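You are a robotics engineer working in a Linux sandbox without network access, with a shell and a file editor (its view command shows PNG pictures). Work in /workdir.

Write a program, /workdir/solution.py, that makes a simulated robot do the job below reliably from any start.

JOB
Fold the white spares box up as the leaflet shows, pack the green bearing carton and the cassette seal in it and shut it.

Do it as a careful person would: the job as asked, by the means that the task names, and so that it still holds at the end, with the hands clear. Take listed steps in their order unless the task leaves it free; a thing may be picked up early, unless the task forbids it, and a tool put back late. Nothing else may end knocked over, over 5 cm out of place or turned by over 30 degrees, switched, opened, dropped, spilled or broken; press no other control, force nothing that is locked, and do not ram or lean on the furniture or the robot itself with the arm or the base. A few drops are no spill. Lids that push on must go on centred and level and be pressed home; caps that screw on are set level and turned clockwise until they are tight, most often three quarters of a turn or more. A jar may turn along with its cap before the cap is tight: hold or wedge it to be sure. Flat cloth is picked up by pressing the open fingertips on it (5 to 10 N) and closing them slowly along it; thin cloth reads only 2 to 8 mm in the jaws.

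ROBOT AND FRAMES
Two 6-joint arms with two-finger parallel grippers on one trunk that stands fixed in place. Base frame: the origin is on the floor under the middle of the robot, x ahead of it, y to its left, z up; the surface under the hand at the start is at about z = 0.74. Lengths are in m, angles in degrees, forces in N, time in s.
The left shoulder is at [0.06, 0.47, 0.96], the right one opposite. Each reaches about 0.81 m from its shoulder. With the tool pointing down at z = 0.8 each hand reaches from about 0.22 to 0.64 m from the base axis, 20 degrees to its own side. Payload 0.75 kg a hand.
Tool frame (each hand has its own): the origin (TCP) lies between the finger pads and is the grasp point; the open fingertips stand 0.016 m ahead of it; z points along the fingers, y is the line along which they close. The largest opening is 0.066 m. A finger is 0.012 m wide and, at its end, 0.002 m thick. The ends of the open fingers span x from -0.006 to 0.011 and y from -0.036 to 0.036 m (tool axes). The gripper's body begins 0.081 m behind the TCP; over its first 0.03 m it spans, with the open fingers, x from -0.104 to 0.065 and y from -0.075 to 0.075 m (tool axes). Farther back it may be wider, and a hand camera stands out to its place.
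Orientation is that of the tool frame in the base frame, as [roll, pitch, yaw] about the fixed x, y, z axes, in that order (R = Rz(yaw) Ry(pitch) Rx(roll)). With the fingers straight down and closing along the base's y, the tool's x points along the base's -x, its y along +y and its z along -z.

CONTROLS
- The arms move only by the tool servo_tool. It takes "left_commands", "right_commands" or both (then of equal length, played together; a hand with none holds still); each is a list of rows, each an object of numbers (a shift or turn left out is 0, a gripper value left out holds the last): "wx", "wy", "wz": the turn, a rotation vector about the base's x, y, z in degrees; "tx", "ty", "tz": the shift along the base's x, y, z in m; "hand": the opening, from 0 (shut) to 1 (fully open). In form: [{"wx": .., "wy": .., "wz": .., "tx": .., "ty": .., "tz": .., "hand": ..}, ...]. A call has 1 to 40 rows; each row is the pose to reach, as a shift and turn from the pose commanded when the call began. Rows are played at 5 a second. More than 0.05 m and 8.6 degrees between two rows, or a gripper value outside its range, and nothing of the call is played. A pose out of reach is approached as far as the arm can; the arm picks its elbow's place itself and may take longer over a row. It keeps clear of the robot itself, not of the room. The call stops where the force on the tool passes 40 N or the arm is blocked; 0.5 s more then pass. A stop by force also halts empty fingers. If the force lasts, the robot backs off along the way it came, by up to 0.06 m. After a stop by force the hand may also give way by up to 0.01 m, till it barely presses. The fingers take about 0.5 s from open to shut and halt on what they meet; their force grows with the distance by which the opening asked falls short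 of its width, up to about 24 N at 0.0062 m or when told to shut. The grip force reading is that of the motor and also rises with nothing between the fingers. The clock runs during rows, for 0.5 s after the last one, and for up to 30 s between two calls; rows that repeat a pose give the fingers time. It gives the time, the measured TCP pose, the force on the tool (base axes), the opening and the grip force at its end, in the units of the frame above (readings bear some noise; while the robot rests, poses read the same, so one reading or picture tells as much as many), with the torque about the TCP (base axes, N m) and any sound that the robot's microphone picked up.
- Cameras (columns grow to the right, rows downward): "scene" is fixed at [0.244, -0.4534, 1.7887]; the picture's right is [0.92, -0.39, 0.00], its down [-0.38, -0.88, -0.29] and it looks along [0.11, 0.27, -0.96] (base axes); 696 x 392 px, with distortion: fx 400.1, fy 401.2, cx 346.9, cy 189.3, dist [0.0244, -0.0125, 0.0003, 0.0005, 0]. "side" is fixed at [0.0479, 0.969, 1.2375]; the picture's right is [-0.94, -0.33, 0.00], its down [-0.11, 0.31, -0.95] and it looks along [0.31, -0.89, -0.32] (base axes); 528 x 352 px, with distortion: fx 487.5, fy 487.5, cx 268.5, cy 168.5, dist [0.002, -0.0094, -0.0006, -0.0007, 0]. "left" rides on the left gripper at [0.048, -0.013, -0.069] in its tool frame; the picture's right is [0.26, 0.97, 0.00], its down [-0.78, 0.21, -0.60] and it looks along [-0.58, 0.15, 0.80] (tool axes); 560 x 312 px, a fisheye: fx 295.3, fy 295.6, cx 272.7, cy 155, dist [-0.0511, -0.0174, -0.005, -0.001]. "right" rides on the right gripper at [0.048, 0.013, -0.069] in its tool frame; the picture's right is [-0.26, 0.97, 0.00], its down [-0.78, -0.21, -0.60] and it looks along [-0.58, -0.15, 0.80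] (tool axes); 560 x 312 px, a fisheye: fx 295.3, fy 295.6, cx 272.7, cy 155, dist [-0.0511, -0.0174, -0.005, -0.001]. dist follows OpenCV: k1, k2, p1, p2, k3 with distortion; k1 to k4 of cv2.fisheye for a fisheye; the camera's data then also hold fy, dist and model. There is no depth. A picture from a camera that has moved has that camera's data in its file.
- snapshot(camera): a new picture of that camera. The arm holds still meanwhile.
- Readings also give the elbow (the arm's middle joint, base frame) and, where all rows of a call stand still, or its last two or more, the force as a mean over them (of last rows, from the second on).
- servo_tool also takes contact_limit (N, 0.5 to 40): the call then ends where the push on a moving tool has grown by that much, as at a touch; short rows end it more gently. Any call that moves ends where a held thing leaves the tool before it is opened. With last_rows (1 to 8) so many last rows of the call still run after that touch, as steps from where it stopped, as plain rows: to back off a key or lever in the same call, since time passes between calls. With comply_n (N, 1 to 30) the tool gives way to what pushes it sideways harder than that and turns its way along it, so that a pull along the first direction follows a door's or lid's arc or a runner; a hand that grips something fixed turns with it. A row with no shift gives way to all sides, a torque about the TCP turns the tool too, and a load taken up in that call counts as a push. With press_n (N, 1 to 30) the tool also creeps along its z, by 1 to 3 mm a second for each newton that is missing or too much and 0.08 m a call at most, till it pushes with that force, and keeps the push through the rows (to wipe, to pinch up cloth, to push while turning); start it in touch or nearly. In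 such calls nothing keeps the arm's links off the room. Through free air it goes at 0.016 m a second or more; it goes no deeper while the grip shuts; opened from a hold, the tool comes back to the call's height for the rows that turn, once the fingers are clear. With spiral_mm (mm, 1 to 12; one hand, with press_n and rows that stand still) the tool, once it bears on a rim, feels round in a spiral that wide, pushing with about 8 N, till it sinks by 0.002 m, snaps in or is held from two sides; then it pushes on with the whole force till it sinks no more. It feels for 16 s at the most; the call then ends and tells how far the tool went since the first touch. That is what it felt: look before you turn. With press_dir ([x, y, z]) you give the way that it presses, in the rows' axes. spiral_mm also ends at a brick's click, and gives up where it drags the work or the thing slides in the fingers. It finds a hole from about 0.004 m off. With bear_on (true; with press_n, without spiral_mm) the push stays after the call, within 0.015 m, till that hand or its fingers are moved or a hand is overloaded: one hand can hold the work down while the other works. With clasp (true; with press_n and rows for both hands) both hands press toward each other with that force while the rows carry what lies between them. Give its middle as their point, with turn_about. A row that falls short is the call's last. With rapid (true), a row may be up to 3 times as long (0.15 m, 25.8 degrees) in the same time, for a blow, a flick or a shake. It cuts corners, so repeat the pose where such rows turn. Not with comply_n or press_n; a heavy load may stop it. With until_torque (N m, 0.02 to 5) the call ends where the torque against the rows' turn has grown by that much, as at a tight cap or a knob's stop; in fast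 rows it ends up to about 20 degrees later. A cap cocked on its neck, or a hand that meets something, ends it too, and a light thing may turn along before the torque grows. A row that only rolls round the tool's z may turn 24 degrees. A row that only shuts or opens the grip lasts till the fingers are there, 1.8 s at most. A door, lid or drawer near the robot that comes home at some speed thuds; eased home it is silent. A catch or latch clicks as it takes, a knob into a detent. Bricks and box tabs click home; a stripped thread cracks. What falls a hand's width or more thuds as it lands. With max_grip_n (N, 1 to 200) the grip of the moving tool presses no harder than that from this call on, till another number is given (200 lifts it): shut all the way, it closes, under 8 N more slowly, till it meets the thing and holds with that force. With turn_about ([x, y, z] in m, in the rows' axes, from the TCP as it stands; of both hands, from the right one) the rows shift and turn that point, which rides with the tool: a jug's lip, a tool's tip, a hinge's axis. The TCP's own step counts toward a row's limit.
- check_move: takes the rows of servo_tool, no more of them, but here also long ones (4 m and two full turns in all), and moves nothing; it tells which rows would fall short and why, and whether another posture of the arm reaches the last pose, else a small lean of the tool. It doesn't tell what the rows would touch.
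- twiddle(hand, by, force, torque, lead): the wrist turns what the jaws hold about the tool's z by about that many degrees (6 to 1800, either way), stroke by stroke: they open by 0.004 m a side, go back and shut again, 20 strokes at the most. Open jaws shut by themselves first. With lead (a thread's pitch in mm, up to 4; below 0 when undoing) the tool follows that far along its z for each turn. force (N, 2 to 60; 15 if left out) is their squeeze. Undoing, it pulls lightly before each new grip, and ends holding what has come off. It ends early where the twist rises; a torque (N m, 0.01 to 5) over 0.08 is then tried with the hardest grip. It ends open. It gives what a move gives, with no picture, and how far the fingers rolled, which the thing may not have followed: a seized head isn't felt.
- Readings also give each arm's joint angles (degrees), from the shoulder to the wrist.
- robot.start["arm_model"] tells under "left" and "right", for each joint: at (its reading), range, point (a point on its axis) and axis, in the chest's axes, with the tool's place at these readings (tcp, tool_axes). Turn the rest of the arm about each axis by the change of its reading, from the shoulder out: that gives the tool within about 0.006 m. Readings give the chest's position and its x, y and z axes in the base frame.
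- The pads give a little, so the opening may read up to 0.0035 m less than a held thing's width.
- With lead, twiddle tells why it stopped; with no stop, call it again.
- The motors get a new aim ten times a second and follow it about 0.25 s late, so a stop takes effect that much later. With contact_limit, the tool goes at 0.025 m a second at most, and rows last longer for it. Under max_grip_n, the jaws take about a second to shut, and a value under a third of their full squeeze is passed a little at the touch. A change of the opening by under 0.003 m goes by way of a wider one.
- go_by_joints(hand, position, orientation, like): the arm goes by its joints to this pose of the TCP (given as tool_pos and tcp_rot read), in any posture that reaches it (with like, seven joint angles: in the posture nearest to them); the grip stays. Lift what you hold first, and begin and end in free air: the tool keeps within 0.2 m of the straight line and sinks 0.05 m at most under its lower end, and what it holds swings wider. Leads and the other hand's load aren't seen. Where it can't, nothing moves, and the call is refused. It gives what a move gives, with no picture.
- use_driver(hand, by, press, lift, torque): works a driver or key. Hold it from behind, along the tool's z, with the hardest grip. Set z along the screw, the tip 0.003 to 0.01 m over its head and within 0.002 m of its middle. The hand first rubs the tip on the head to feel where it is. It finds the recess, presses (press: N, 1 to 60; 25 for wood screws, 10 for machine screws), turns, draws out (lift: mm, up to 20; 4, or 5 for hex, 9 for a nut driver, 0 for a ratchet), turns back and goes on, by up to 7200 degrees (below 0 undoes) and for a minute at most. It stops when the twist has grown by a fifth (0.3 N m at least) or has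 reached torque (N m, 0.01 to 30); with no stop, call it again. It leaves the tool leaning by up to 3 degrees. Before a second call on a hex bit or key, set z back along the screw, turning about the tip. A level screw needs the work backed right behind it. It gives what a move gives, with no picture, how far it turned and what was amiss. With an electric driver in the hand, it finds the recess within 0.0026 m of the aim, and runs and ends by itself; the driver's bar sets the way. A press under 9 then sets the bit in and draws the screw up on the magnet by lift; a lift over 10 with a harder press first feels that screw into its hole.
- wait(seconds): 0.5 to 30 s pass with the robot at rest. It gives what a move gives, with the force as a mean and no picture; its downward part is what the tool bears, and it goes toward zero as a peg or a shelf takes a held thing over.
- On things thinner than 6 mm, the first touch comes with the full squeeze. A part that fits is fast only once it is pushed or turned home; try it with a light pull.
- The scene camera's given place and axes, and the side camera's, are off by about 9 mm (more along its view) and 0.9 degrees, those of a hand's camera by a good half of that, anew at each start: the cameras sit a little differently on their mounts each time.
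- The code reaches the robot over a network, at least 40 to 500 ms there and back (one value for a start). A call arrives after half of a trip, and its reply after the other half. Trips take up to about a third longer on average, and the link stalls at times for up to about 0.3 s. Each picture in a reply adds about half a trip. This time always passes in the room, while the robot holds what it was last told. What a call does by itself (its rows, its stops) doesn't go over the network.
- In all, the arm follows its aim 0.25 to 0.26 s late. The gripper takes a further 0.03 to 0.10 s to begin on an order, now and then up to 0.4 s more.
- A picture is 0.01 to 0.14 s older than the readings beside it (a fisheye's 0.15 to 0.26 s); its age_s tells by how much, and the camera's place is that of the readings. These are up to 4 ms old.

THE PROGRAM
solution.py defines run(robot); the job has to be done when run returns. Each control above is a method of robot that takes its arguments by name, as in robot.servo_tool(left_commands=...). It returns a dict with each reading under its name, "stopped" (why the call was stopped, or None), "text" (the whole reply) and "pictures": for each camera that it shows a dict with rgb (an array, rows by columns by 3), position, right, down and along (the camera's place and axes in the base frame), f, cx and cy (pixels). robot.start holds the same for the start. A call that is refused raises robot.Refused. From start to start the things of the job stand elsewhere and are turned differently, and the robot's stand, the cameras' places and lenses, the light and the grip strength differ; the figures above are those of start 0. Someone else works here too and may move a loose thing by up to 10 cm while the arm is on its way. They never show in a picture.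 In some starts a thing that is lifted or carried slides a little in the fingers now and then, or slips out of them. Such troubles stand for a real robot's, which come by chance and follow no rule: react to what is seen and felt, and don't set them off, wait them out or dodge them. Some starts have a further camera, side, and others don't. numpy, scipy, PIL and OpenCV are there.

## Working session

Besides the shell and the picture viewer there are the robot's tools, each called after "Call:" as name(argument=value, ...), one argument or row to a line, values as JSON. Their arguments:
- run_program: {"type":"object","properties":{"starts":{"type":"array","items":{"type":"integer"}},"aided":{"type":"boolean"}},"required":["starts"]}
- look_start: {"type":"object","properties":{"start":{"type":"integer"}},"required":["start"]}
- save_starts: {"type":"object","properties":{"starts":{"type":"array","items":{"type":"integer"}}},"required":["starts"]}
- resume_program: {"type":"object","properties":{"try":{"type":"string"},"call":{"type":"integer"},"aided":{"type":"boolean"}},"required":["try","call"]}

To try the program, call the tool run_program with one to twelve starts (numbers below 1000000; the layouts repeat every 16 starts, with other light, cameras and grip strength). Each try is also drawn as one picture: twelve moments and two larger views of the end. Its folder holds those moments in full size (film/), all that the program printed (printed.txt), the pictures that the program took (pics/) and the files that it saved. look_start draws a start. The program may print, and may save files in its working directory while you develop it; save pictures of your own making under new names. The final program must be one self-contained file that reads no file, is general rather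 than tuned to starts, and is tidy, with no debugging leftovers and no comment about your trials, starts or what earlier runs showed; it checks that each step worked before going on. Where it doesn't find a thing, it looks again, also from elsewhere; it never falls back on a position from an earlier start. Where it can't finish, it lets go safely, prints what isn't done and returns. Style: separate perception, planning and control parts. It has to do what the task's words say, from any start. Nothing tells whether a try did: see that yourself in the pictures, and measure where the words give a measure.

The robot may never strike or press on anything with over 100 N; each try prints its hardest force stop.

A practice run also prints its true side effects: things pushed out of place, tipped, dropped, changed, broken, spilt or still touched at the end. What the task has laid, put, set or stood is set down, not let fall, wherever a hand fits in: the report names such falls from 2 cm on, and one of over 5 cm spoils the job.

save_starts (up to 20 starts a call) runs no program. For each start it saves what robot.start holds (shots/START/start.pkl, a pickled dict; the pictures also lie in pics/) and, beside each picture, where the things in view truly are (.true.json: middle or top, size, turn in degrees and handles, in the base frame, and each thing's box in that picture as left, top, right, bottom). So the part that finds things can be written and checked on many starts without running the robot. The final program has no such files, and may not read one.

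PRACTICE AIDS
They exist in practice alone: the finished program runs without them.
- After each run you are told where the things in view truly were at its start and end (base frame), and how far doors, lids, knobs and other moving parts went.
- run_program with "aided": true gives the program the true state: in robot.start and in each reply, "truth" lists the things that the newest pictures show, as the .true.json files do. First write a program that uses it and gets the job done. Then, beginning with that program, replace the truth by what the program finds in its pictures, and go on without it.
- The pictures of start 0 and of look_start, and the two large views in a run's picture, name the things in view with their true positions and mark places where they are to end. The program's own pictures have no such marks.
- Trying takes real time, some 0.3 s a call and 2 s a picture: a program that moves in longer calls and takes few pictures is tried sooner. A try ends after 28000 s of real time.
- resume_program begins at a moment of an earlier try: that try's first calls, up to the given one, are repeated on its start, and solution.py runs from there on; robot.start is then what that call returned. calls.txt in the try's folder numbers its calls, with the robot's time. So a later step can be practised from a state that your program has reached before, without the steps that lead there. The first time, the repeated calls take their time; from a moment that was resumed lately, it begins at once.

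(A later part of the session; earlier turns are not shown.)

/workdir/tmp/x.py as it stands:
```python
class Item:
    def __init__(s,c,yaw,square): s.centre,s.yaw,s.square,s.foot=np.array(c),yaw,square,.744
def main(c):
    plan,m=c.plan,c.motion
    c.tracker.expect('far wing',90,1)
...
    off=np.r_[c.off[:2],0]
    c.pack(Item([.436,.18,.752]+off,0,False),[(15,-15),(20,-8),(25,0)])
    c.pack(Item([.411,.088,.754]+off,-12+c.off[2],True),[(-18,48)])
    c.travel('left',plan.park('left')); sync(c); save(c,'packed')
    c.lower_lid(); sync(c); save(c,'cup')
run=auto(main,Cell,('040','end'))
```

```bash
cd /workdir; ls; wc -l dev/*.py tmp/x.py; ls runs | tail -8
```

```text
dev
pics
runs
shots
solution.py
start0
tmp
   190 dev/a_geom.py
   112 dev/b_box.py
   119 dev/base.py
    48 dev/boxm.py
     6 dev/build.py
   317 dev/c_percept.py
  1467 dev/core.py
   166 dev/d_control.py
   105 dev/dbg.py
   168 dev/e_plan.py
   514 dev/f_task.py
    30 dev/fake.py
    21 dev/tools.py
    13 tmp/x.py
  3276 total
037_start11
038_start1
038_start11
038_start7
039_start11
040_start11
041_start11
042_start11
```

```bash
cd /workdir; cat dev/f_task.py | head -420
```

```text
# ======================================================================================
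# The job
# ======================================================================================

STATION = np.array([0.43, -0.235, -18.0])
TOP = 1000 * CARD


def swung(point, hinge, degrees):
    """A point turned about a hinge (pivot, axis)."""
    return hinge[0] + turn(hinge[1], degrees) @ (point - hinge[0])


class Cell:
    """Skills that the steps of the job share."""

    def __init__(self, robot):
        self.arms = {hand: Arm(hand, robot.start) for hand in HANDS}
        self.tracker = Tracker(self.arms)
        self.motion = Motion(robot, self.arms, self.tracker)
        self.plan = Planner(self.arms, self.tracker)

    def picture(self, name):
        return self.tracker.take_in(name, self.motion.call("snapshot", camera=name)["pictures"][name])

    def travel(self, hand, way, tolerance=None):
        self.motion.go(tolerance=tolerance, **{hand: self.plan.route(hand, way)})

    def hover(self, hand, way, height=0.02):
        self.travel(hand, Way(way.tip + height * EZ, way.R, way.width), 0.002)

    def press(self, force, **ways):
        """Set fingertips down and press."""
        for hand, way in ways.items():
            self.hover(hand, way)
        self.motion.move(speed=0.05, **{hand: [Way(way.tip), Way(push=-force * EZ)] for hand, way in ways.items()})

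    def let_go(self, *hands, by=0.03 * EZ):
        """Take the load off where the fingertips now are, and draw them away."""
        tips = {hand: self.motion.pose(hand)[0] for hand in hands}
        self.motion.move(speed=0.06, free=hands, **{hand: [Way(tip + 0.1 * by, push=np.zeros(3)), Way(tip + by)]
                                                    for hand, tip in tips.items()})

    def calibrate(self):
        tracker, motion, plan = self.tracker, self.motion, self.plan
        motion.go(**{hand: [plan.park(hand)] for hand in HANDS})
        camera = self.picture("scene")
        tracker.find_blank(camera)
        tracker.fit_box(camera, 8)
        for hand, views in (("right", [((0, -120), 20, 0.30), ((0, 0), 85, 0.24), ((60, -140), -25, 0.20)]),
                            ("left", [((0, 60), -55, 0.30), ((-30, 80), -110, 0.22), ((50, 120), -10, 0.20)])):
            for number, (spot, yaw, distance) in enumerate(views):
                way = plan.view(hand, plan.at(*spot, 0), yaw, distance)
                if way is None:
                    continue
                self.travel(hand, way)
                camera = self.picture(hand)
                tracker.fit_fingers(camera)
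                tracker.fit_box(camera, 45 if number == 0 else 26)
            self.travel(hand, plan.park(hand))

    def drag(self, goal, spots):
        """Slide the blank to `goal` (x, y, heading) under a fingertip of each hand."""
        plan, box = self.plan, self.tracker["box"]
        start, paths = np.array([box[0], box[1], box[5]]), {}
        places = [start + (goal - start) * u for u in np.linspace(0, 1, 7)]
        for hand, spot in spots.items():
            points = [np.array([x, y, TABLE_Z + CARD]) + rot_z(yaw) @ [*spot, 0] / 1000 for x, y, yaw in places]
            away, options = bearing_of(points[3] - self.arms[hand].kin.shoulder), []
            for tilt in range(0, 45, 6):
                R = pointing(away, tilt, away)
                ways = [Way(point - lowest_corner(R), R, 0.0) for point in points]
                options.append((tilt / 15, ways, [(way, {}) for way in ways]))
            paths[hand] = plan.choose(hand, options, [plan.park(HANDS[hand == "left"])])
        self.press(11, **{hand: ways[0] for hand, ways in paths.items()})
        for ways in paths.values():
            for before, way in zip(ways, ways[1:]):
                way.push = 4.5 * unit(way.tip - before.tip + 1e-9) - 11 * EZ
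        longest = max(np.linalg.norm(ways[-1].tip - ways[0].tip) for ways in paths.values())
        self.motion.together(1 + longest / 0.05, **{hand: ways[1:] for hand, ways in paths.items()})
        self.tracker.moved_to(goal, 0.01, 3)
        self.let_go(*HANDS)

    def edge_postures(self, inward, tilts, sideways=range(-40, 41, 8)):
        """Open-hand postures whose lower finger faces `inward`: tilt, roll, axes, and finger-to-middle offset."""
        toward = bearing_of(inward @ self.plan.axes())
        for yaw, tilt, roll in product((90, -90), tilts, sideways):
            R = self.plan.lean(toward + yaw, tilt, toward, roll)
            yield tilt, roll, R, FULL_OPEN / 2 * R[:, 1] * np.sign(R[:, 1] @ inward) + 0.0048 * abs(R[2, 0]) * EZ

    def catch_edge(self, hand, way, inward, force=8):
        """Slide a fingertip along the table against a flat edge; return how far off the plan it ends."""
        motion, outside = self.motion, Way(way.tip - 0.009 * inward, way.R, way.width)
        self.hover(hand, outside)
        motion.move(speed=0.04, **{hand: [Way(outside.tip - 0.001 * EZ, push=-3 * EZ)]})
        drop = min(motion.pose(hand)[0][2] - way.tip[2], 0.004) * EZ
        motion.move(speed=0.03, **{hand: [Way(way.tip + drop, push=-1.5 * EZ), Way(push=force * inward - 1.5 * EZ)]})
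        self.note("in")
        return motion.pose(hand)[0] - way.tip

    def start_side(self, side, holder, lifter, along, angle):
        """Give a side's crease its first set: pin the side and tip the rest of the blank up about it."""
        plan, motion, tracker = self.plan, self.motion, self.tracker
        s = 1 if side == "far" else -1
        pivot, axis = plan.hinge(side)
        hinge, inward, angles = (pivot, -axis), plan.axes() @ EX * s, np.linspace(0, angle, 8)
        R, t = tracker.frames()["near" if s > 0 else "far"]
        edge = R @ [-s * 0.1465, along / 1000, 0] + t
        raised = edge[2] > TABLE_Z + 0.009
        grasp = edge + 0.015 * inward * raised + (TABLE_Z + 0.003 * raised - edge[2]) * EZ

        def tipped(degrees):
            spin, (R0, t0) = turn(hinge[1], degrees), tracker.box_frame()
            return panel_frames({side: degrees}, spin @ R0, swung(t0, hinge, degrees))

        pin = plan.pin(holder, [plan.at(s * 111, y, TOP) for y in (along + 20, along)],
                       [plan.park(lifter)], [tipped(0), tipped(angle)])
        options = []
        for tilt, roll, R, centre in self.edge_postures(inward, (40, 34) if raised else (8, 16)):
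            ways = [Way(swung(grasp, hinge, a) + centre, R, FULL_OPEN) for a in angles]
            options.append((abs(roll) / 10 + abs(tilt - 40 * raised) / 3, ways, [(way, {}) for way in ways[::7]]))
        ways = plan.choose(lifter, options, [pin])
        self.press(19, **{holder: pin})
        outside = Way(ways[0].tip - 0.026 * inward, ways[0].R, FULL_OPEN)
        if raised:
            self.hover(lifter, outside)
            motion.go(speed=0.05, tolerance=0.0015, **{lifter: [outside]})
        else:
            shift = self.catch_edge(lifter, ways[0], inward)
            for way, a in zip(ways, angles):
                way.tip, way.push = way.tip + shift, turn(hinge[1], a) @ (7 * inward + 1.5 * EZ)
        motion.move(speed=0.05, **{lifter: ways})
        self.note("lift")
        motion.call("wait", seconds=6)
        motion.move(speed=0.07, **{lifter: ways[6:1:-1]})
        self.let_go(holder)
        self.note("back")
        motion.move(speed=0.05, **{lifter: [Way(way.tip, push=0 * EZ) for way in ways[1::-1]] + [outside]})
        self.let_go(lifter)
        self.note("free")

    def fold_side(self, side, hand="right"):
        """Fold a side over with one hand: the jaws close on it as its edge comes up, and then lean over."""
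        plan, motion, arm = self.plan, self.motion, self.arms[hand]
        bearing, rest = 0 if side == "far" else 180, self.tracker.angle(side)
        out = plan.axes() @ rot_z(bearing) @ EX
        depth = min(50 * np.sin(rest * RAD) - 1.5, 32)
        stages = [(angle, 0) for angle in np.linspace(rest, 88, 8)] + [(88 + tilt, tilt) for tilt in np.linspace(6, 50, 6)]
        options = []
        for yaw, roll, along in product((90, -90), (0, -10, 10, -20, 20), (0, -40, 40)):
            def pose(angle, tilt, width=None, clear=0, yaw=yaw, roll=roll, along=along):
                R = plan.lean(bearing + yaw, tilt, bearing, roll)
                width = depth / np.tan((angle - tilt) * RAD) + 1 if width is None else width
                edge = plan.at(0, along, 1.4 + 50 * np.sin(angle * RAD)) + (0.0965 + 0.05 * np.cos(angle * RAD)) * out
                across = R[:, 1] * np.sign(R[:, 1] @ out)
                return Way(edge + (depth * R[:, 2] + (clear - width / 2) * across) / 1000, R, width / 1000)
            options.append((abs(roll) / 3 + abs(along) / 40, pose, [(pose(*stages[i]), {}) for i in (0, 7, 10, 13)]))
        pose = plan.choose(hand, options, enough=10)

        def move(*ways, **options):
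            return motion.move(speed=0.04, spin=20, options=options, **{hand: list(ways)})

        astride = pose(rest, 0, 66, 9)
        self.hover(hand, astride, 0.03 + depth / 1000)
        move(astride, Way(push=-3 * EZ))
        self.note("down", [hand])
        ways = [pose(*stage) for stage in stages]
        for way, short in zip(ways, [0, 0.003] + [0.007] * 12):
            way.width = max(way.width - short, 0)
        move(*ways)
        motion.call("wait", seconds=10)
        self.note("held", [hand])
        move(*[pose(88 + tilt, tilt, 0) for tilt in (40, 30, 20, 10, 0)])
        move(Way(width=0.03, push=0 * EZ), Way())
        self.let_go(hand, by=0.05 * EZ)
        self.note("free", [hand])


    def shift_box(self, goal, hand="right"):
        """Slide the box to `goal` (x, y, heading) by a side wall."""
        plan, motion, box = self.plan, self.motion, self.tracker["box"]
        start, frames, options = np.array([box[0], box[1], box[5]]), self.tracker.frames(), []
        for (s, side), yaw, along, roll in product(((-1, "near"), (1, "far")), (90, -90), (-20, 20), (0, -15, 15)):
            R, t = frames[side]
            grip = plan.local(R @ [s * 0.1145, along / 1000, 0] + t) / 1000
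            axes = plan.axes().T @ plan.lean(yaw, 4, 90 + 90 * s, roll)
            ways = [Way(np.array([x, y, TABLE_Z]) + rot_z(heading) @ grip, rot_z(heading) @ axes, 0.0)
                    for x, y, heading in (start + (goal - start) * u for u in np.linspace(0, 1, 5))]
            astride = Way(ways[0].tip, ways[0].R, 0.03)
            options.append((abs(roll) / 5, [astride, *ways], [(astride, frames), (ways[-1], {})]))
        astride, *ways = plan.choose(hand, options)
        self.hover(hand, astride, 0.05)
        motion.move(speed=0.08, **{hand: [astride, ways[0], Way(), Way()]})
        motion.move(speed=0.06, spin=15, free=[hand], **{hand: ways[1:]})
        motion.move(**{hand: [Way(width=0.03), Way()]})
        self.tracker.moved_to(goal, 0.006, 4)
        self.let_go(hand, by=0.055 * EZ)

    def plan_ear(self, ear, hand, others):
        """Fingertip waypoints that sweep an ear round, from just outside it to well past square."""
        s, e = (1 if "far" in ear else -1), (1 if "front" in ear else -1)
        spot, options = np.array([s * 0.1165, e * 0.143, 0]), []
        states = [self.tracker.frames(**{ear: angle}) for angle in (-12, *np.linspace(0, 136, 11))]
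        away = bearing_of(self.plan.hinge(ear)[0] - self.arms[hand].kin.shoulder)
        for tilt, swerve, yaw in product((0, 8, 16), (0, -50, 50), range(-120, 121, 30)):
            R = pointing(away + yaw, tilt, away + swerve)
            hull, ways = finger_points(0.024) @ R.T, []
            for frames in states:
                face, t = frames[ear]
                reach = (hull @ face[:, 2]).max() + CARD / 2
                ways.append(Way(face @ spot + t - reach * face[:, 2], R, 0.0))
            options.append((tilt / 3 + abs(yaw) / 100, ways, [(ways[i], {}) for i in (0, 4, 7, 11)]))
        return self.plan.choose(hand, options, others)

    def fold_ear(self, ear, hand):
        ways = self.plan_ear(ear, hand, [None])
        self.hover(hand, ways[0], 0.045)
        self.motion.move(speed=0.07, **{hand: ways})
        self.motion.call("wait", seconds=3)
        self.note(ear, [hand])
        self.motion.move(speed=0.07, **{hand: ways[:5:-1]})
        self.let_go(hand, by=0.05 * EZ)
        self.tracker.expect(ear, 78, 8)

    def side_grips(self, side, along, yaws=(90, -90)):
        """Postures that grip a side wall upright: cost, tip and axes in the box's frame."""
        s = 1 if side == "far" else -1
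        for yaw, roll in product(yaws, (0, -12, 12, -24, 24)):
            axes = self.plan.axes().T @ self.plan.lean(yaw, 3, 90 + 90 * s, roll)
            yield abs(roll) / 5, np.array([s * 0.0975, along / 1000, 0.02]), axes

    def carried(self, grip, place, lift=0.0, push=None):
        """The waypoint of a grip when the box is at `place` (x, y, heading)."""
        spin = rot_z(place[2])
        return Way(np.array([place[0], place[1], TABLE_Z + lift]) + spin @ grip[0], spin @ grip[1], 0.0, push)

    def take_side(self, grip, hand="right"):
        here = self.carried(grip, self.tracker.x[[0, 1, 5]])
        outward = self.plan.axes() @ EX * np.sign(grip[0][0])
        astride = Way(here.tip + 0.007 * outward, here.R, 0.04)
        self.hover(hand, astride, 0.05)
        self.motion.move(speed=0.08, **{hand: [astride, Way(here.tip, width=0.012, push=-3 * EZ), Way(width=0.0), Way(), Way()]})

    def raise_front(self):
        """Tip the box up by its near side, get a finger under the front's edge, and raise the front wall."""
        plan, motion, tracker = self.plan, self.motion, self.tracker
        hinge, place, options = plan.hinge("front"), tracker.x[[0, 1, 5]], []
        angles = np.array([4, 15, 30, 45, 60, 75, 85, 95])
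        for along, toward, tilt, yaw in product((-20, -80), (-90, -75, -60, -45), (40, 44), (90, -90)):
            R = plan.lean(toward + yaw, tilt, toward)
            across = R[:, 1] * np.sign(R[2, 1])
            ways = [Way(swung(plan.at(along, 190, 0), hinge, angle) + across * width / 2, R, width)
                    for angle, width in zip(angles, np.linspace(FULL_OPEN, 0.025, len(angles)))]
            options.append(((toward + 90) / 10 + (tilt - 40) / 4 + (along + 80) / 30, ways, [(way, {}) for way in ways[::7]]))
        ways = plan.choose("left", options, [plan.park("right")])
        grip = plan.choose("right", [(cost + (30 - along) / 15, grip, [(self.carried(grip, place, lift), {}) for lift in (0, 0.03)])
                                     for along in (30, 10, -10, -30) for cost, *grip in self.side_grips("near", along)],
                           ways[::2] + ways[-1:])
        self.take_side(grip)
        self.note("grip")
        outside = Way(ways[0].tip + plan.axes() @ [0, 0.028, 0], ways[0].R, FULL_OPEN)
        self.hover("left", outside)
        motion.move(speed=0.05, right=[self.carried(grip, place, 0.03, 1 * EZ)], left=[outside])
        self.note("lifted"); tell(self); self.picture("left")
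        motion.move(speed=0.05, left=ways[:1])
        motion.move(speed=0.04, left=ways[1:2], right=[self.carried(grip, place, 0, -8 * EZ)])
        self.note("lowered")
        for part in (ways[2:4], ways[4:6], ways[6:]):
            motion.move(speed=0.06, left=part)
            self.note("up")
        motion.call("wait", seconds=6)
        motion.move(speed=0.08, left=ways[:2:-1])
        self.let_go("left", by=0.04 * EZ + plan.axes() @ [0, 0.02, 0])
        self.note("free")
        self.grip = grip

    def slide_held(self, grip, goal, hand="right"):
        start = self.tracker.x[[0, 1, 5]]
        ways = [self.carried(grip, start + (goal - start) * u, 0, -1 * EZ) for u in np.linspace(0, 1, 6)]
        self.motion.move(speed=0.06, spin=15, **{hand: ways})
        self.motion.move(**{hand: [Way(width=0.03, push=0 * EZ), Way()]})
        self.tracker.moved_to(goal, 0.006, 4)
        self.let_go(hand, by=0.055 * EZ)

    def plan_roll(self, stages, lever=39):
        """Left-hand waypoints for stages (front wall, rim, inner wall, outer finger's gap, push in and down)."""
        plan, options = self.plan, []
        for along, yaw, roll in product((0, -15, -30), (0, 180), (0, 8, 16, 24)):
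            ways = []
            for front, rim, inner, gap, inward, down in stages:
                face, t = panel_frames({"front": front, "rim": rim, "inner": inner}, t=EZ * CARD / 2)["inner"]
                slope = front + rim + inner
                if slope > 92:
                    tip = 1000 * (face @ [0, (158 + lever) / 1000, -CARD / 2] + t) + [0, 2 * max(np.sin(slope * RAD), 0), 0]
                else:
                    tip = 1000 * (face @ [0, 0.2055, -CARD / 2] + t) + [0, 2, lever - 47.5]
                tilt, width = 28, 60
                if gap is not None:
                    span = 103 + max(gap, 0) - tip[1]
                    tilt = np.clip(np.arctan2(tip[2] - 14, span) / RAD, 1, 28)
                    width = span / np.cos(tilt * RAD)
                R = plan.lean(yaw, tilt, -90, roll)
                across = R[:, 1] * np.sign(R[:, 1] @ plan.axes() @ EY)
                ways.append(Way(plan.at(along, *tip[1:]) + across * width / 2000, R,
                                max(width + min(gap or 0, 0), 0) / 1000, plan.axes() @ [0, -inward, -down]))
            options.append((abs(along) / 10 + roll / 4, ways, [(way, {}) for way in ways[::-3] + ways[:1]]))
        return plan.choose("left", options, [plan.park("right")])

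    def roll_over(self):
        """One finger rolls the inner wall over and down, the other backs the front wall, and they close."""
        plan, motion = self.plan, self.motion
        front, rim, inner = map(self.tracker.angle, ("front", "rim", "inner"))
        ways = self.plan_roll([(front - 8, rim, inner, None, 0, 0), (front + 3, rim + 2, inner + 2, None, 0, 0),
                               (72, rim + 5, inner + 5, None, 1, 2), (87, rim + 6, inner + 10, None, 0.5, 5),
                               (90, 30, 90, 7, 0.5, 8), (90, 33, 102, 3, 1, 9), (90, 42, 110, -5, 3, 6),
                               (90, 60, 110, -8, 3, 5), (90, 80, 100, -10, 3, 5)])
        self.press(18, right=plan.pin("right", [plan.at(0, y, TOP) for y in (-20, -40, -60)], ways[3::2]))
        self.hover("left", ways[0], 0.04)
        for part in [ways[:3]] + [[way] for way in ways[3:]]:
            if not motion.move(speed=0.04, left=part):
                break
            self.note("roll", ["left"])
        else:
            motion.move(left=[Way(width=0.0), Way(), Way(), Way()])
        self.note("shut", ["left"])

    def roll_off(self):
        self.motion.move(left=[Way(push=0 * EZ), Way(width=0.05), Way()])
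        self.let_go(*HANDS, by=0.05 * EZ)
        self.note("free")

    def pin_floor(self, others, states=None):
        spots = [self.plan.at(x, y, TOP) for x, y in ((-10, 30), (-30, 40), (-40, 55))]
        self.press(16, left=self.plan.pin("left", spots, others, states))

    def start_lid(self):
        """Catch the edge of the lid's flap with a fingertip, and give the lid's crease its first set."""
        plan, motion, tracker = self.plan, self.motion, self.tracker
        inward, options = plan.axes() @ EY, []
        stages = [(0, 0, 12, 4), (1, 1, 12, 4), (3, 3, 16, 4), (5, 8, 22, 3.5), (7, 16, 30, 3)]
        for yaw, roll in product((0, 180), (0, -8, 8)):
            ways = []
            for back, lid, tilt, force in stages:
                face, t = tracker.frames(back=back, lid=lid, flap=lid / 8)["flap"]
                R = plan.lean(yaw, tilt, 90, roll)
                tip = face @ [0, -0.387, -CARD / 2] + t + FULL_OPEN / 2 * R[:, 1] * np.sign(R[:, 1] @ inward)
                ways.append(Way(tip, R, FULL_OPEN, force * face[:, 1]))
            options.append((abs(roll) / 3, ways, [(way, {}) for way in ways[::4]]))
        ways = plan.choose("right", options, [None])
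        shift = self.catch_edge("right", ways[0], inward, 5)
        for way in ways:
            way.tip = way.tip + shift
        motion.move(speed=0.06, right=ways)
        motion.call("wait", seconds=2)
        motion.move(speed=0.08, right=ways[:1:-1])
        self.let_go("right", by=-0.03 * inward)

    def raise_back(self):
        """Take the raised flap in the jaws, and swing lid and back wall up."""
        plan, motion, tracker = self.plan, self.motion, self.tracker
        inward, options, depth = plan.axes() @ EY, [], 0.028
        rest = [tracker.angle(name) for name in ("back", "lid", "flap")]
        for yaw, roll, last in product((0, 180), (0, -8, 8), (42, 34, 26)):
            stages = [rest, (8, 15, 2), (17, 15, 4), (27, 15, 5), *[(back, 15, 0) for back in (40, 53, 66, 79, 91)], (91, last, 0)]
            ways = []
            for back, lid, flap in stages:
                face, t = tracker.frames(back=back, lid=lid, flap=flap)["flap"]
                tilt = min(90 - back - lid - flap, 43)
                R, width = plan.lean(yaw, tilt, 90, roll), 0.05 * (90 - back - lid - flap - tilt) / 30
                edge = face @ [0, -0.387, 0] + t
                ways.append(Way(edge + depth * R[:, 2] + width / 2 * R[:, 1] * np.sign(R[:, 1] @ inward), R, min(width, FULL_OPEN)))
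            options.append((abs(roll) / 3 + (42 - last) / 4, ways, [(way, {}) for way in ways[::-3] + ways[:1]]))
        ways = plan.choose("right", options, [None])
        below = Way(ways[0].tip - 0.008 * EZ, ways[0].R, FULL_OPEN)
        self.travel("right", Way(below.tip - 0.045 * inward, below.R, FULL_OPEN), 0.003)
        for part in ([below] + ways[:2], ways[2:4], ways[4:7], ways[7:9], ways[9:]):
            motion.move(speed=0.07, right=part)
            self.note("up", ["right"])
        motion.call("wait", seconds=5)
        motion.move(speed=0.1, right=[*ways[:4:-1], Way(width=0.04), Way()])
        self.let_go("right", by=-0.05 * ways[5].R[:, 2])
        self.note("free")

    def lead(self, crease, grips, courses):
        """Grip a panel of the standing lid, and lead it along one of the courses.

        A course lists stages: the angles of back wall, lid and the panel, the pull along the lid, and a time to hold.
        """
        plan, motion, tracker = self.plan, self.motion, self.tracker
        rest, options = [*(tracker.angle(name) for name in ("back", "lid", crease)), 0, 0], []
        for (cost, spot, bearing), flip, (extra, course) in product(grips, (1, -1), enumerate(courses)):
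            along = rot_z(bearing) @ EX
            axes, stages, legs = np.c_[np.cross(flip * EZ, along), flip * EZ, along], np.array([rest, *course], float), []
            for first, last in zip(stages, stages[1:]):
                ways = []
                for back, lid, angle, pull, _ in np.linspace(first, last, 5):
                    frames = tracker.frames(**{"back": back, "lid": lid, crease: angle})
                    face, t = frames[crease]
                    ways.append(Way(face @ [*spot, 0] / 1000 + t, face @ axes, 0.0, -pull * frames["lid"][0][:, 1]))
                legs.append((ways, last[4]))
            grip = legs[0][0][0]
            outside = Way(grip.tip - 0.055 * grip.R[:, 2], grip.R, 0.036)
            options.append((cost + extra, (outside, legs), [(outside, {})] + [(way, {}) for ways, _ in legs for way in ways[::2]]))
        outside, legs = plan.choose("right", options)
        self.travel("right", outside, 0.003)
        motion.move(speed=0.07, right=[Way(legs[0][0][0].tip), Way(width=0.0), Way(), Way()])
        self.note("grip", ["right"])
        for ways, hold in legs:
            motion.move(speed=0.08, right=ways)
            if hold:
                motion.call("wait", seconds=hold)
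            self.note("lead", ["right"])
        motion.move(right=[Way(width=0.035), Way()])
        self.let_go("right", by=-0.055 * motion.pose("right")[1][:, 2])
        self.note("free", ["right"])

    def fold_wing(self, side, angle=158):
        s, rest = 1 if side == "far" else -1, self.tracker.angle(side + " wing")
        grips = [(abs(lean - 28) / 2, (s * (122 - lean / 5), -307), 90 + s * lean) for lean in (20, 28)]
        self.lead(side + " wing", grips, [[(back, lid, max(rest, 30), 1, 0), (back, lid, angle, 2, 10), (back, lid, 90, 0, 0)]
```

```bash
cd /workdir; sed -n 420,520p dev/f_task.py; cat tmp/x.py; cat dev/dbg.py; cat dev/build.py dev/fake.py dev/tools.py
```

```text
        self.lead(side + " wing", grips, [[(back, lid, max(rest, 30), 1, 0), (back, lid, angle, 2, 10), (back, lid, 90, 0, 0)]
                                          for back, lid in ((50, 25), (60, 28), (68, 35), (42, 18))])

    def fold_flap(self):
        grips = [(abs(x) / 30 + abs(lean) / 5, (x, -359), 90 + lean) for x in (0, -30, 30) for lean in (0, -15, 15)]
        self.lead("flap", grips, [[(45, 25, 30, 1, 0), (back, 18, 98, 4, 5), (50, 22, 56, 2, 0), (91, 17, back + 4, 4, 6), (52, 25, 54, 0, 0)]
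                                  for back in (40, 36, 32, 28, 24)])

    def plan_pack(self, item, spots):
        """Postures that take an item from above, and that set it down level on one of the spots."""
        plan, frames, shoulder = self.plan, self.tracker.frames(), self.arms["left"].kin.shoulder
        away, options = bearing_of(item.centre - shoulder), []
        bearings = [away + wrap(item.yaw + k - away) for k in (0, 90, 180, 270)] if item.square else away + np.arange(-45, 46, 15)
        for tilt, bearing, (number, spot), swerve in product((8, 16, 23, 29, 35, 40), bearings, enumerate(spots), (0,) if item.square else (0, 15, 30, 45)):
            ways = []
            for point, toward in ((item.centre * [1, 1, 0] + item.foot * EZ, bearing),
                                  (plan.at(*spot, TOP), self.tracker["box"][5] - 90 + swerve)):
                R = pointing(toward, tilt, toward)
                ways.append(Way(point + 0.003 * (EZ + R[:, 2] * [1, 1, 0]) - lowest_corner(R), R, FULL_OPEN))
            cost = tilt / 10 + abs(bearing - away) / 40 + number / 2 + swerve / 15
            options.append((cost, ways, [(ways[1], frames), (ways[0], frames)]))
        return plan.choose("left", options)

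    def pack(self, item, spots):
        motion = self.motion
        take, put = self.plan_pack(item, spots)
        self.hover("left", take, 0.04)
        motion.move(speed=0.06, left=[take, Way(width=0.0), Way(), Way()])
        self.note("grip", ["left"])
        motion.move(speed=0.06, left=[Way(take.tip + 0.09 * EZ)])
        self.hover("left", Way(put.tip, put.R, 0.0), 0.075)
        self.note("over", ["left"])
        motion.move(speed=0.05, left=[Way(put.tip), Way(push=-3 * EZ)])
        self.note("down", ["left"])
        motion.move(left=[Way(width=FULL_OPEN), Way(), Way()])
        self.let_go("left", by=0.07 * EZ)

    def straddle(self, first, second, yaw, roll=0.0):
        """The waypoint that puts the fingertips on two points of a plane across the box's creases."""
        _, y, z = (second - first) @ self.plan.axes() * np.sign((second - first) @ self.plan.axes() @ EY)
        return Way((first + second) / 2, self.plan.lean(yaw, np.arctan2(z, y) / RAD, 90, roll), np.linalg.norm(second - first))

    def on_panel(self, name, x, y, **angles):
        """A point of a panel's outer face, given by its place on the blank."""
        face, t = self.tracker.frames(**angles)[name]
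        return face @ [x / 1000, y / 1000, -CARD / 2] + t

    def lower_lid(self):
        """The left hand stops the box from sliding; the right swings the lid over and ends behind the back wall."""
        plan, motion, tracker = self.plan, self.motion, self.tracker
        back, lid, options = tracker.angle("back"), tracker.angle("lid"), []
        stages = [(back - 6, lid - 4), *[(b, lid + (b - back) / 5) for b in np.linspace(back, 92, 6)], (92, 45), (91, 52), (90, 59), (90, 66)]
        for x, yaw, roll in product((0, -25, 25), (0, 180), (0, -10, 10)):
            ways = []
            for b, l in stages:
                tip = self.on_panel("lid", x, -190, back=b, lid=l)
                slope, width = np.interp(l, (52, 66), (47, 36)) * RAD, np.interp(l, (52, 66), (0.066, 0.045))
                ways.append(self.straddle(tip - width * plan.axes() @ [0, np.cos(slope), np.sin(slope)], tip, yaw, roll))
                ways[-1].push = plan.axes() @ [0, 1, -0.5 * (l > 45)] * np.interp(b, (back, 92), (0, 3))
            options.append((abs(x) / 15 + abs(roll) / 4, ways, [(way, {}) for way in ways[::3]]))
        ways = plan.choose("right", options, [plan.park("left")])
        options, frames = [], tracker.frames(back=91, lid=52)
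        for x, yaw, tilt, roll in product((0, -25, -50), (0, 180), (44, 38, 32), (0, 12, 24)):
            way = Way(plan.at(x, 105, 32), plan.lean(yaw, tilt, -90, roll), 0.0)
            options.append((abs(x) / 15 + roll / 6, way, [(way, frames)]))
        stop = plan.choose("left", options, ways[-3:])
        self.hover("left", Way(stop.tip + plan.axes() @ [0, 0.012, 0], stop.R, 0.0))
        motion.move(speed=0.04, left=[stop])
        self.travel("right", Way(ways[0].tip - plan.axes() @ [0, 0.02, 0], ways[0].R, ways[0].width), 0.002)
        for part in (ways[:3], ways[3:5], ways[5:7], ways[7:8], ways[8:9]):
            motion.move(speed=0.05, right=part)
            self.note("swing")
        self.let_go("left", by=plan.axes() @ [0, 0.05, 0.01])
        for way in ways[9:]:
            motion.move(speed=0.04, right=[Way(way.tip, way.R, way.width, -4 * EZ)])
            self.note("cup")
        tracker.expect("back", 90, 2)
        tracker.expect("lid", 64, 4)

    def tuck_flap(self):
        """One left finger brings the lid down while the other bends the flap in behind the front wall."""
        plan, motion, rest, options = self.plan, self.motion, self.tracker.angle("flap"), []
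        stages = [(71, rest - 10), (71, rest + 10), (71, 85), (72, 103), (77, 102), (80, 98)]
        for x, yaw, roll in product((0, -20, -40), (0, 180), (0, 10, -10, 20, -20)):
            ways = [self.straddle(self.on_panel("lid", x, -313, back=90, lid=lid),
                                  self.on_panel("flap", x, -373, back=90, lid=lid, flap=flap), yaw, roll) for lid, flap in stages]
            options.append((abs(x) / 15 + roll / 4, ways, [(way, {}) for way in ways[::-3] + ways[:1]]))
        ways = plan.choose("left", options)
        for way, (_, flap) in zip(ways, stages):
            way.width, way.push = min(way.width, FULL_OPEN), plan.axes() @ [0, -np.clip((flap - rest) / 7, 0, 6), -1]
        self.hover("left", Way(ways[0].tip + plan.axes() @ [0, 0.012, 0], ways[0].R, FULL_OPEN), 0.04)
        for k in range(len(ways)):
            motion.move(speed=0.04, left=[ways[k]], right=[Way(push=-ways[k].push * [1, 1, 0])])
            self.note("tuck")
        self.ways = ways
class Item:
    def __init__(s,c,yaw,square): s.centre,s.yaw,s.square,s.foot=np.array(c),yaw,square,.744
def main(c):
    plan,m=c.plan,c.motion
    c.tracker.expect('far wing',90,1)
    c.fold_flap(); [c.tracker.expect(k,v,2) for k,v in (('back',45),('lid',27),('flap',54))]; sync(c); save(c,'flap')
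    c.let_go('left',by=.08*EZ); c.travel('left',plan.park('left')); c.shift_box(np.array([.345,-.135,20])); c.travel('right',plan.park('right')); sync(c)
    off=np.r_[c.off[:2],0]
    c.pack(Item([.436,.18,.752]+off,0,False),[(15,-15),(20,-8),(25,0)])
    c.pack(Item([.411,.088,.754]+off,-12+c.off[2],True),[(-18,48)])
    c.travel('left',plan.park('left')); sync(c); save(c,'packed')
    c.lower_lid(); sync(c); save(c,'cup')
run=auto(main,Cell,('040','end'))
# ---- development aids
import pickle, time
np.set_printoptions(precision=4,suppress=True,linewidth=170)
TRUE={'front wall':'front','wall top':'rim','inner wall':'inner','back wall':'back','lid':'lid','lid flap':'flap','left side':'far','right side':'near','left front ear':'far front ear','right front ear':'near front ear','left back ear':'far back ear','right back ear':'near back ear','left lid wing':'far wing','right lid wing':'near wing'}
def things(o):
    t=o.get('truth',[]); return t['things'] if isinstance(t,dict) else t
def true_angles(o): return {TRUE[t['name'][17:]]:t['now'] for t in things(o) if t['name'][17:] in TRUE}
def true_box(o):
    for t in things(o):
        if t['name']=='white spares box': return np.array([*t['centre'],wrap(t['yaw']-180),t['tilt']])
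def short(n): return ''.join(w[0] for w in n.split()) if ' ' in n else n
def overlay(tr,cam,scale=1):
    im=cv2.resize(cam.rgb[...,::-1].copy(),None,fx=scale,fy=scale,interpolation=cv2.INTER_CUBIC)
    idx,px,mark,w=cam.marks
    for u,a,m in zip(px,cam.agree,mark): cv2.circle(im,tuple(((u+.5)*scale-.5).round().astype(int)),1,{'outline':(0,255,0),'line':(255,255,0),'shade':(255,0,0)}[m] if a else (0,0,255),-1 if scale>1 else 0)
    return im
class Logged:
    def __init__(s,robot,n=0): s.r=robot; s.start=robot.start; s.Refused=robot.Refused; s.n=n; s.log=[]
    def __getattr__(s,name):
        def f(**k):
            o=getattr(s.r,name)(**k); s.n+=1
            if name!='check_move' and (o.get('stopped') or any(w in o['text'] for w in('sound','reach','heard','click'))): print('   !',s.n,(o.get('stopped') or '')[:80],[l[:90] for l in o['text'].split('\n') if not l.startswith(('left_','right_','chest','time','stop')) and 'joints allow' not in l])
            return o
        return f
import glob,os
_fit=Tracker.fit_box
VERB=[1]
def _fit2(s,cam,reach,without=()):
    r=_fit(s,cam,reach,without)
    if VERB[0]:
        n=CUR[0].motion.robot.n if CUR else 0
        if VERB[0]>1 or r[1]<0.6: print(f'   {n} fit {cam.name} {r[0]} {r[1]:.2f}')
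        cv2.imwrite(f'ov_{n:03d}_{cam.name}.jpg',overlay(s,cam,2))
    return r
Tracker.fit_box=_fit2
CUR=[]
def save(c,tag):
    rb=c.motion.robot; rep=c.motion.reply; c.motion.robot=c.motion.reply=None
    pickle.dump((c,rb.n),open(f'ck_{tag}.pkl','wb')); c.motion.robot,c.motion.reply=rb,rep; print(f'== {tag} at call {rb.n}')
class _U(pickle.Unpickler):
    def find_class(s,m,n): return globals()[n] if n in globals() and not m.startswith(('numpy','scipy','builtins')) else super().find_class(m,n)
def _dumps_ok():
    import sys,types
    m=Tracker.__module__
    if m not in sys.modules or not hasattr(sys.modules[m],'Tracker'):
        mod=types.ModuleType('solx'); mod.__dict__.update(globals()); sys.modules['solx']=mod
        for v in list(globals().values()):
            if isinstance(v,type) and v.__module__==m: v.__module__='solx'
def begin(robot,cls,ck=None):
    _dumps_ok(); CUR.clear()
    if ck:
        run_,tag=ck; c,n=_U(open(glob.glob(f'/workdir/runs/{run_}*/ck_{tag}.pkl')[0],'rb')).load(); c.__class__=cls
        c.motion.robot=Logged(robot,n); c.motion.reply=robot.start
        for a in c.arms.values():
            if hasattr(a,'bias'): print('   old bias',a.bias.round(1)); a.told=a.kin.forward(a.kin.inverse(*a.told)+a.bias)[:2]; del a.bias
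    else: c=cls(Logged(robot))
    CUR.append(c); return c
def where(c,tag='',hands=HANDS):
    s=f'{c.motion.robot.n:3d} {tag}'
    for h in hands:
        p=c.plan.local(c.motion.pose(h)[0]); a=c.plan.local(c.motion.aim(h)[0]); s+=f' | {h[0]} {p.round(1)} e{(p-a).round(1)} F{c.arms[h].force.round()} w{c.arms[h].width*1e3:.0f}'
    A=true_angles(c.motion.reply); b=true_box(c.motion.reply)
    if A: s+=' '+' '.join(f'{short(k)}={v:.0f}' for k,v in sorted(A.items()) if abs(v-SHOWN.get(k,0))>1.6)+(f' [{b[0]*1e3:.0f} {b[1]*1e3:.0f} {b[2]*1e3:.0f} {b[3]:.0f} {b[4]:.0f}]' if b is not None else '')
    SHOWN.update({k:v for k,v in A.items() if abs(v-SHOWN.get(k,0))>1.6}); print(s)
SHOWN={}
def tell(c,tag='',cam='scene'):
    o=c.motion.call('snapshot',camera=cam); A=true_angles(o); b=true_box(o)
    print(f'{c.motion.robot.n:3d} {tag} TRUE',{short(k):v for k,v in sorted(A.items()) if abs(v)>1.6},b); return A,b
def gap(c,L,R,wl=0.,wr=FULL_OPEN):
    B=[]
    for h,(tip,Rm),w in(('left',L,wl),('right',R,wr)):
        b=hand_balls(h,w); B.append(np.c_[tip+(b[:,:3]-[0,0,TIP_AHEAD])@Rm.T,b[:,3]])
    return (np.linalg.norm(B[0][:,None,:3]-B[1][None,:,:3],axis=2)-B[0][:,None,3]-B[1][None,:,3]).min()
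def sync(c,cam='scene'):
    A,b=tell(c,'sync',cam)
    if not hasattr(c,'off'): c.off=c.tracker.x[[0,1,5]]-b[[0,1,3]]; print('   offset',c.off)
    c.tracker.x[[0,1,5]]=b[[0,1,3]]+c.off
    for k,v in A.items(): c.tracker.expect(k,v,1)
Cell.note=lambda c,tag,hands=HANDS: where(c,tag,hands)
_choose=Planner.choose
def _choose2(s,hand,options,*a,**k):
    t=time.time()
    try: r=_choose(s,hand,options,*a,**k)
    except GiveUp:
        print('    choose',hand,'failed',s.least_room)
        other=np.vstack([s.other_balls(hand,w) for w in (a[0] if a else k.get('others',(None,)))])
        res=sorted(((min(rs:=[s.room(hand,s.joints(hand,w),w.width,other,f,True) for w,f in p]),i,rs,p) for i,(_,_,p) in enumerate(options)),key=lambda e:-e[0])
        for _,i,rs,p in res[:3]:
            j=int(np.argmin(rs)); print('      option',i,np.round(rs),'worst q',s.joints(hand,p[j][0]).round(),'tip',s.local(p[j][0].tip).round())
        raise
    w=s.least_room
    if callable(r): r0=r; d=r.__defaults__; print(f'    choose {hand} room {w:.0f} {d}'); return r
    way=r if isinstance(r,Way) else r[0] if isinstance(r,(list,tuple)) and isinstance(r[0],Way) else None
    d=''
    if way is not None:
        R=s.axes().T@way.R; d=f'tip {s.local(way.tip).round()} tilt {np.degrees(np.arccos(-R[2,2])):.0f} to {bearing_of(R[:,2]):.0f} bracket {bearing_of(-R[:,0]):.0f}'
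    print(f'    choose {hand} room {w:.0f} {d} ({time.time()-t:.1f}s)'); return r
Planner.choose=_choose2
def auto(fn,cls,ck=None):
    def run(robot):
        c=begin(robot,cls,ck)
        try: fn(c)
        except GiveUp as e: print('GIVEUP',e)
        finally: save(c,'end')
    return run
import sys,glob
parts=sorted(glob.glob('/workdir/dev/[a-f]_*.py'))
src=''.join(open(p).read() for p in parts)
open('/workdir/dev/core.py','w').write(src)
if len(sys.argv)>1 and sys.argv[1]=='final': open('/workdir/solution.py','w').write(src.rstrip()+'\n')
elif len(sys.argv)>1: open('/workdir/solution.py','w').write(src+open('/workdir/dev/dbg.py').read()+open(sys.argv[1]).read())
"""Kinematic stand-in for the robot: checks plans offline. usage: fake.py  (runs solution.py's main with a perfect robot)"""
import sys,pickle,runpy,numpy as np,os
from scipy.spatial.transform import Rotation
os.chdir('/workdir/tmp')
G={'__name__':'solx'}; import types; mod=types.ModuleType('solx'); sys.modules['solx']=mod; G=mod.__dict__
exec(compile(open('/workdir/solution.py').read(),'solution.py','exec'),G)
class Fake:
    class Refused(Exception): pass
    def __init__(s): s.start=pickle.load(open('/workdir/shots/11/start.pkl','rb')); s.rep={k:v for k,v in s.start.items() if k!='truth'}; s.rep['text']=''; s.rep['stopped']=None
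    def __getattr__(s,name):
        return lambda **k: s.rep
def call(m,name,**k):
    m.robot.n+=1; m.reply=m.robot.r.rep; return m.reply
def send(m,plans,options):
    m.robot.n+=1
    for h,p in plans.items():
        a=m.arms[h]; a.aim,a.lag,a.aim_width,a.push,a.told=p[-1]; a.q=a.aim.copy(); a.width=a.aim_width
    return True
G['Motion'].call=call; G['Motion'].send=send
G['sync']=lambda c,*a,**k:None; G['tell']=lambda *a,**k:None; G['save']=lambda *a:None
G['Cell'].note=lambda *a,**k:None
def cal(c):
    c.tracker.x[[0,1,5]]=eval(os.environ.get('BOX','[0.476,-0.253,-9]'))
    c.motion.go(**{h:[c.plan.park(h)] for h in G['HANDS']})
G['Cell'].calibrate=cal
_b=G['begin']
def begin(robot,cls,ck=None):
    c=_b(robot,cls,ck); c.motion.reply=robot.rep; return c
G['begin']=begin
G['run'](Fake())
import json,glob,os,pickle,sys
import numpy as np,cv2
sys.path.insert(0,'/workdir/dev')
from base import *
def rundir(n): return glob.glob(f'/workdir/runs/{int(n):03d}_*')[0]
def loadcam(path):
    d=json.load(open(path[:-4]+'.json')); d['rgb']=cv2.imread(path)[...,::-1].copy(); return Cam(d)
def pics(n,cam='*'): return sorted(glob.glob(rundir(n)+f'/pics/*_{cam}.png'))
def montage(ims,cols,out,scale=1,labels=None):
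    ims=[cv2.imread(i) if isinstance(i,str) else i for i in ims]
    ims=[cv2.resize(i,None,fx=scale,fy=scale,interpolation=cv2.INTER_CUBIC if scale>1 else cv2.INTER_AREA) for i in ims]
    H=max(i.shape[0] for i in ims); W=max(i.shape[1] for i in ims); rows=-(-len(ims)//cols)
    M=np.zeros((rows*H,cols*W,3),np.uint8)
    for k,i in enumerate(ims):
        y,x=k//cols*H,k%cols*W; M[y:y+i.shape[0],x:x+i.shape[1]]=i
        if labels: cv2.putText(M,str(labels[k]),(x+4,y+16),0,0.5,(0,255,255),1)
    cv2.imwrite(out,M)
if __name__=='__main__':
    n=sys.argv[1]; cam=sys.argv[2]; cols=int(sys.argv[3]); sc=float(sys.argv[4]); P=pics(n,cam)
    if len(sys.argv)>5: P=eval('P['+sys.argv[5]+']')
    montage(P,cols,'/workdir/tmp/a.png',sc,[os.path.basename(p)[:-4] for p in P])
```

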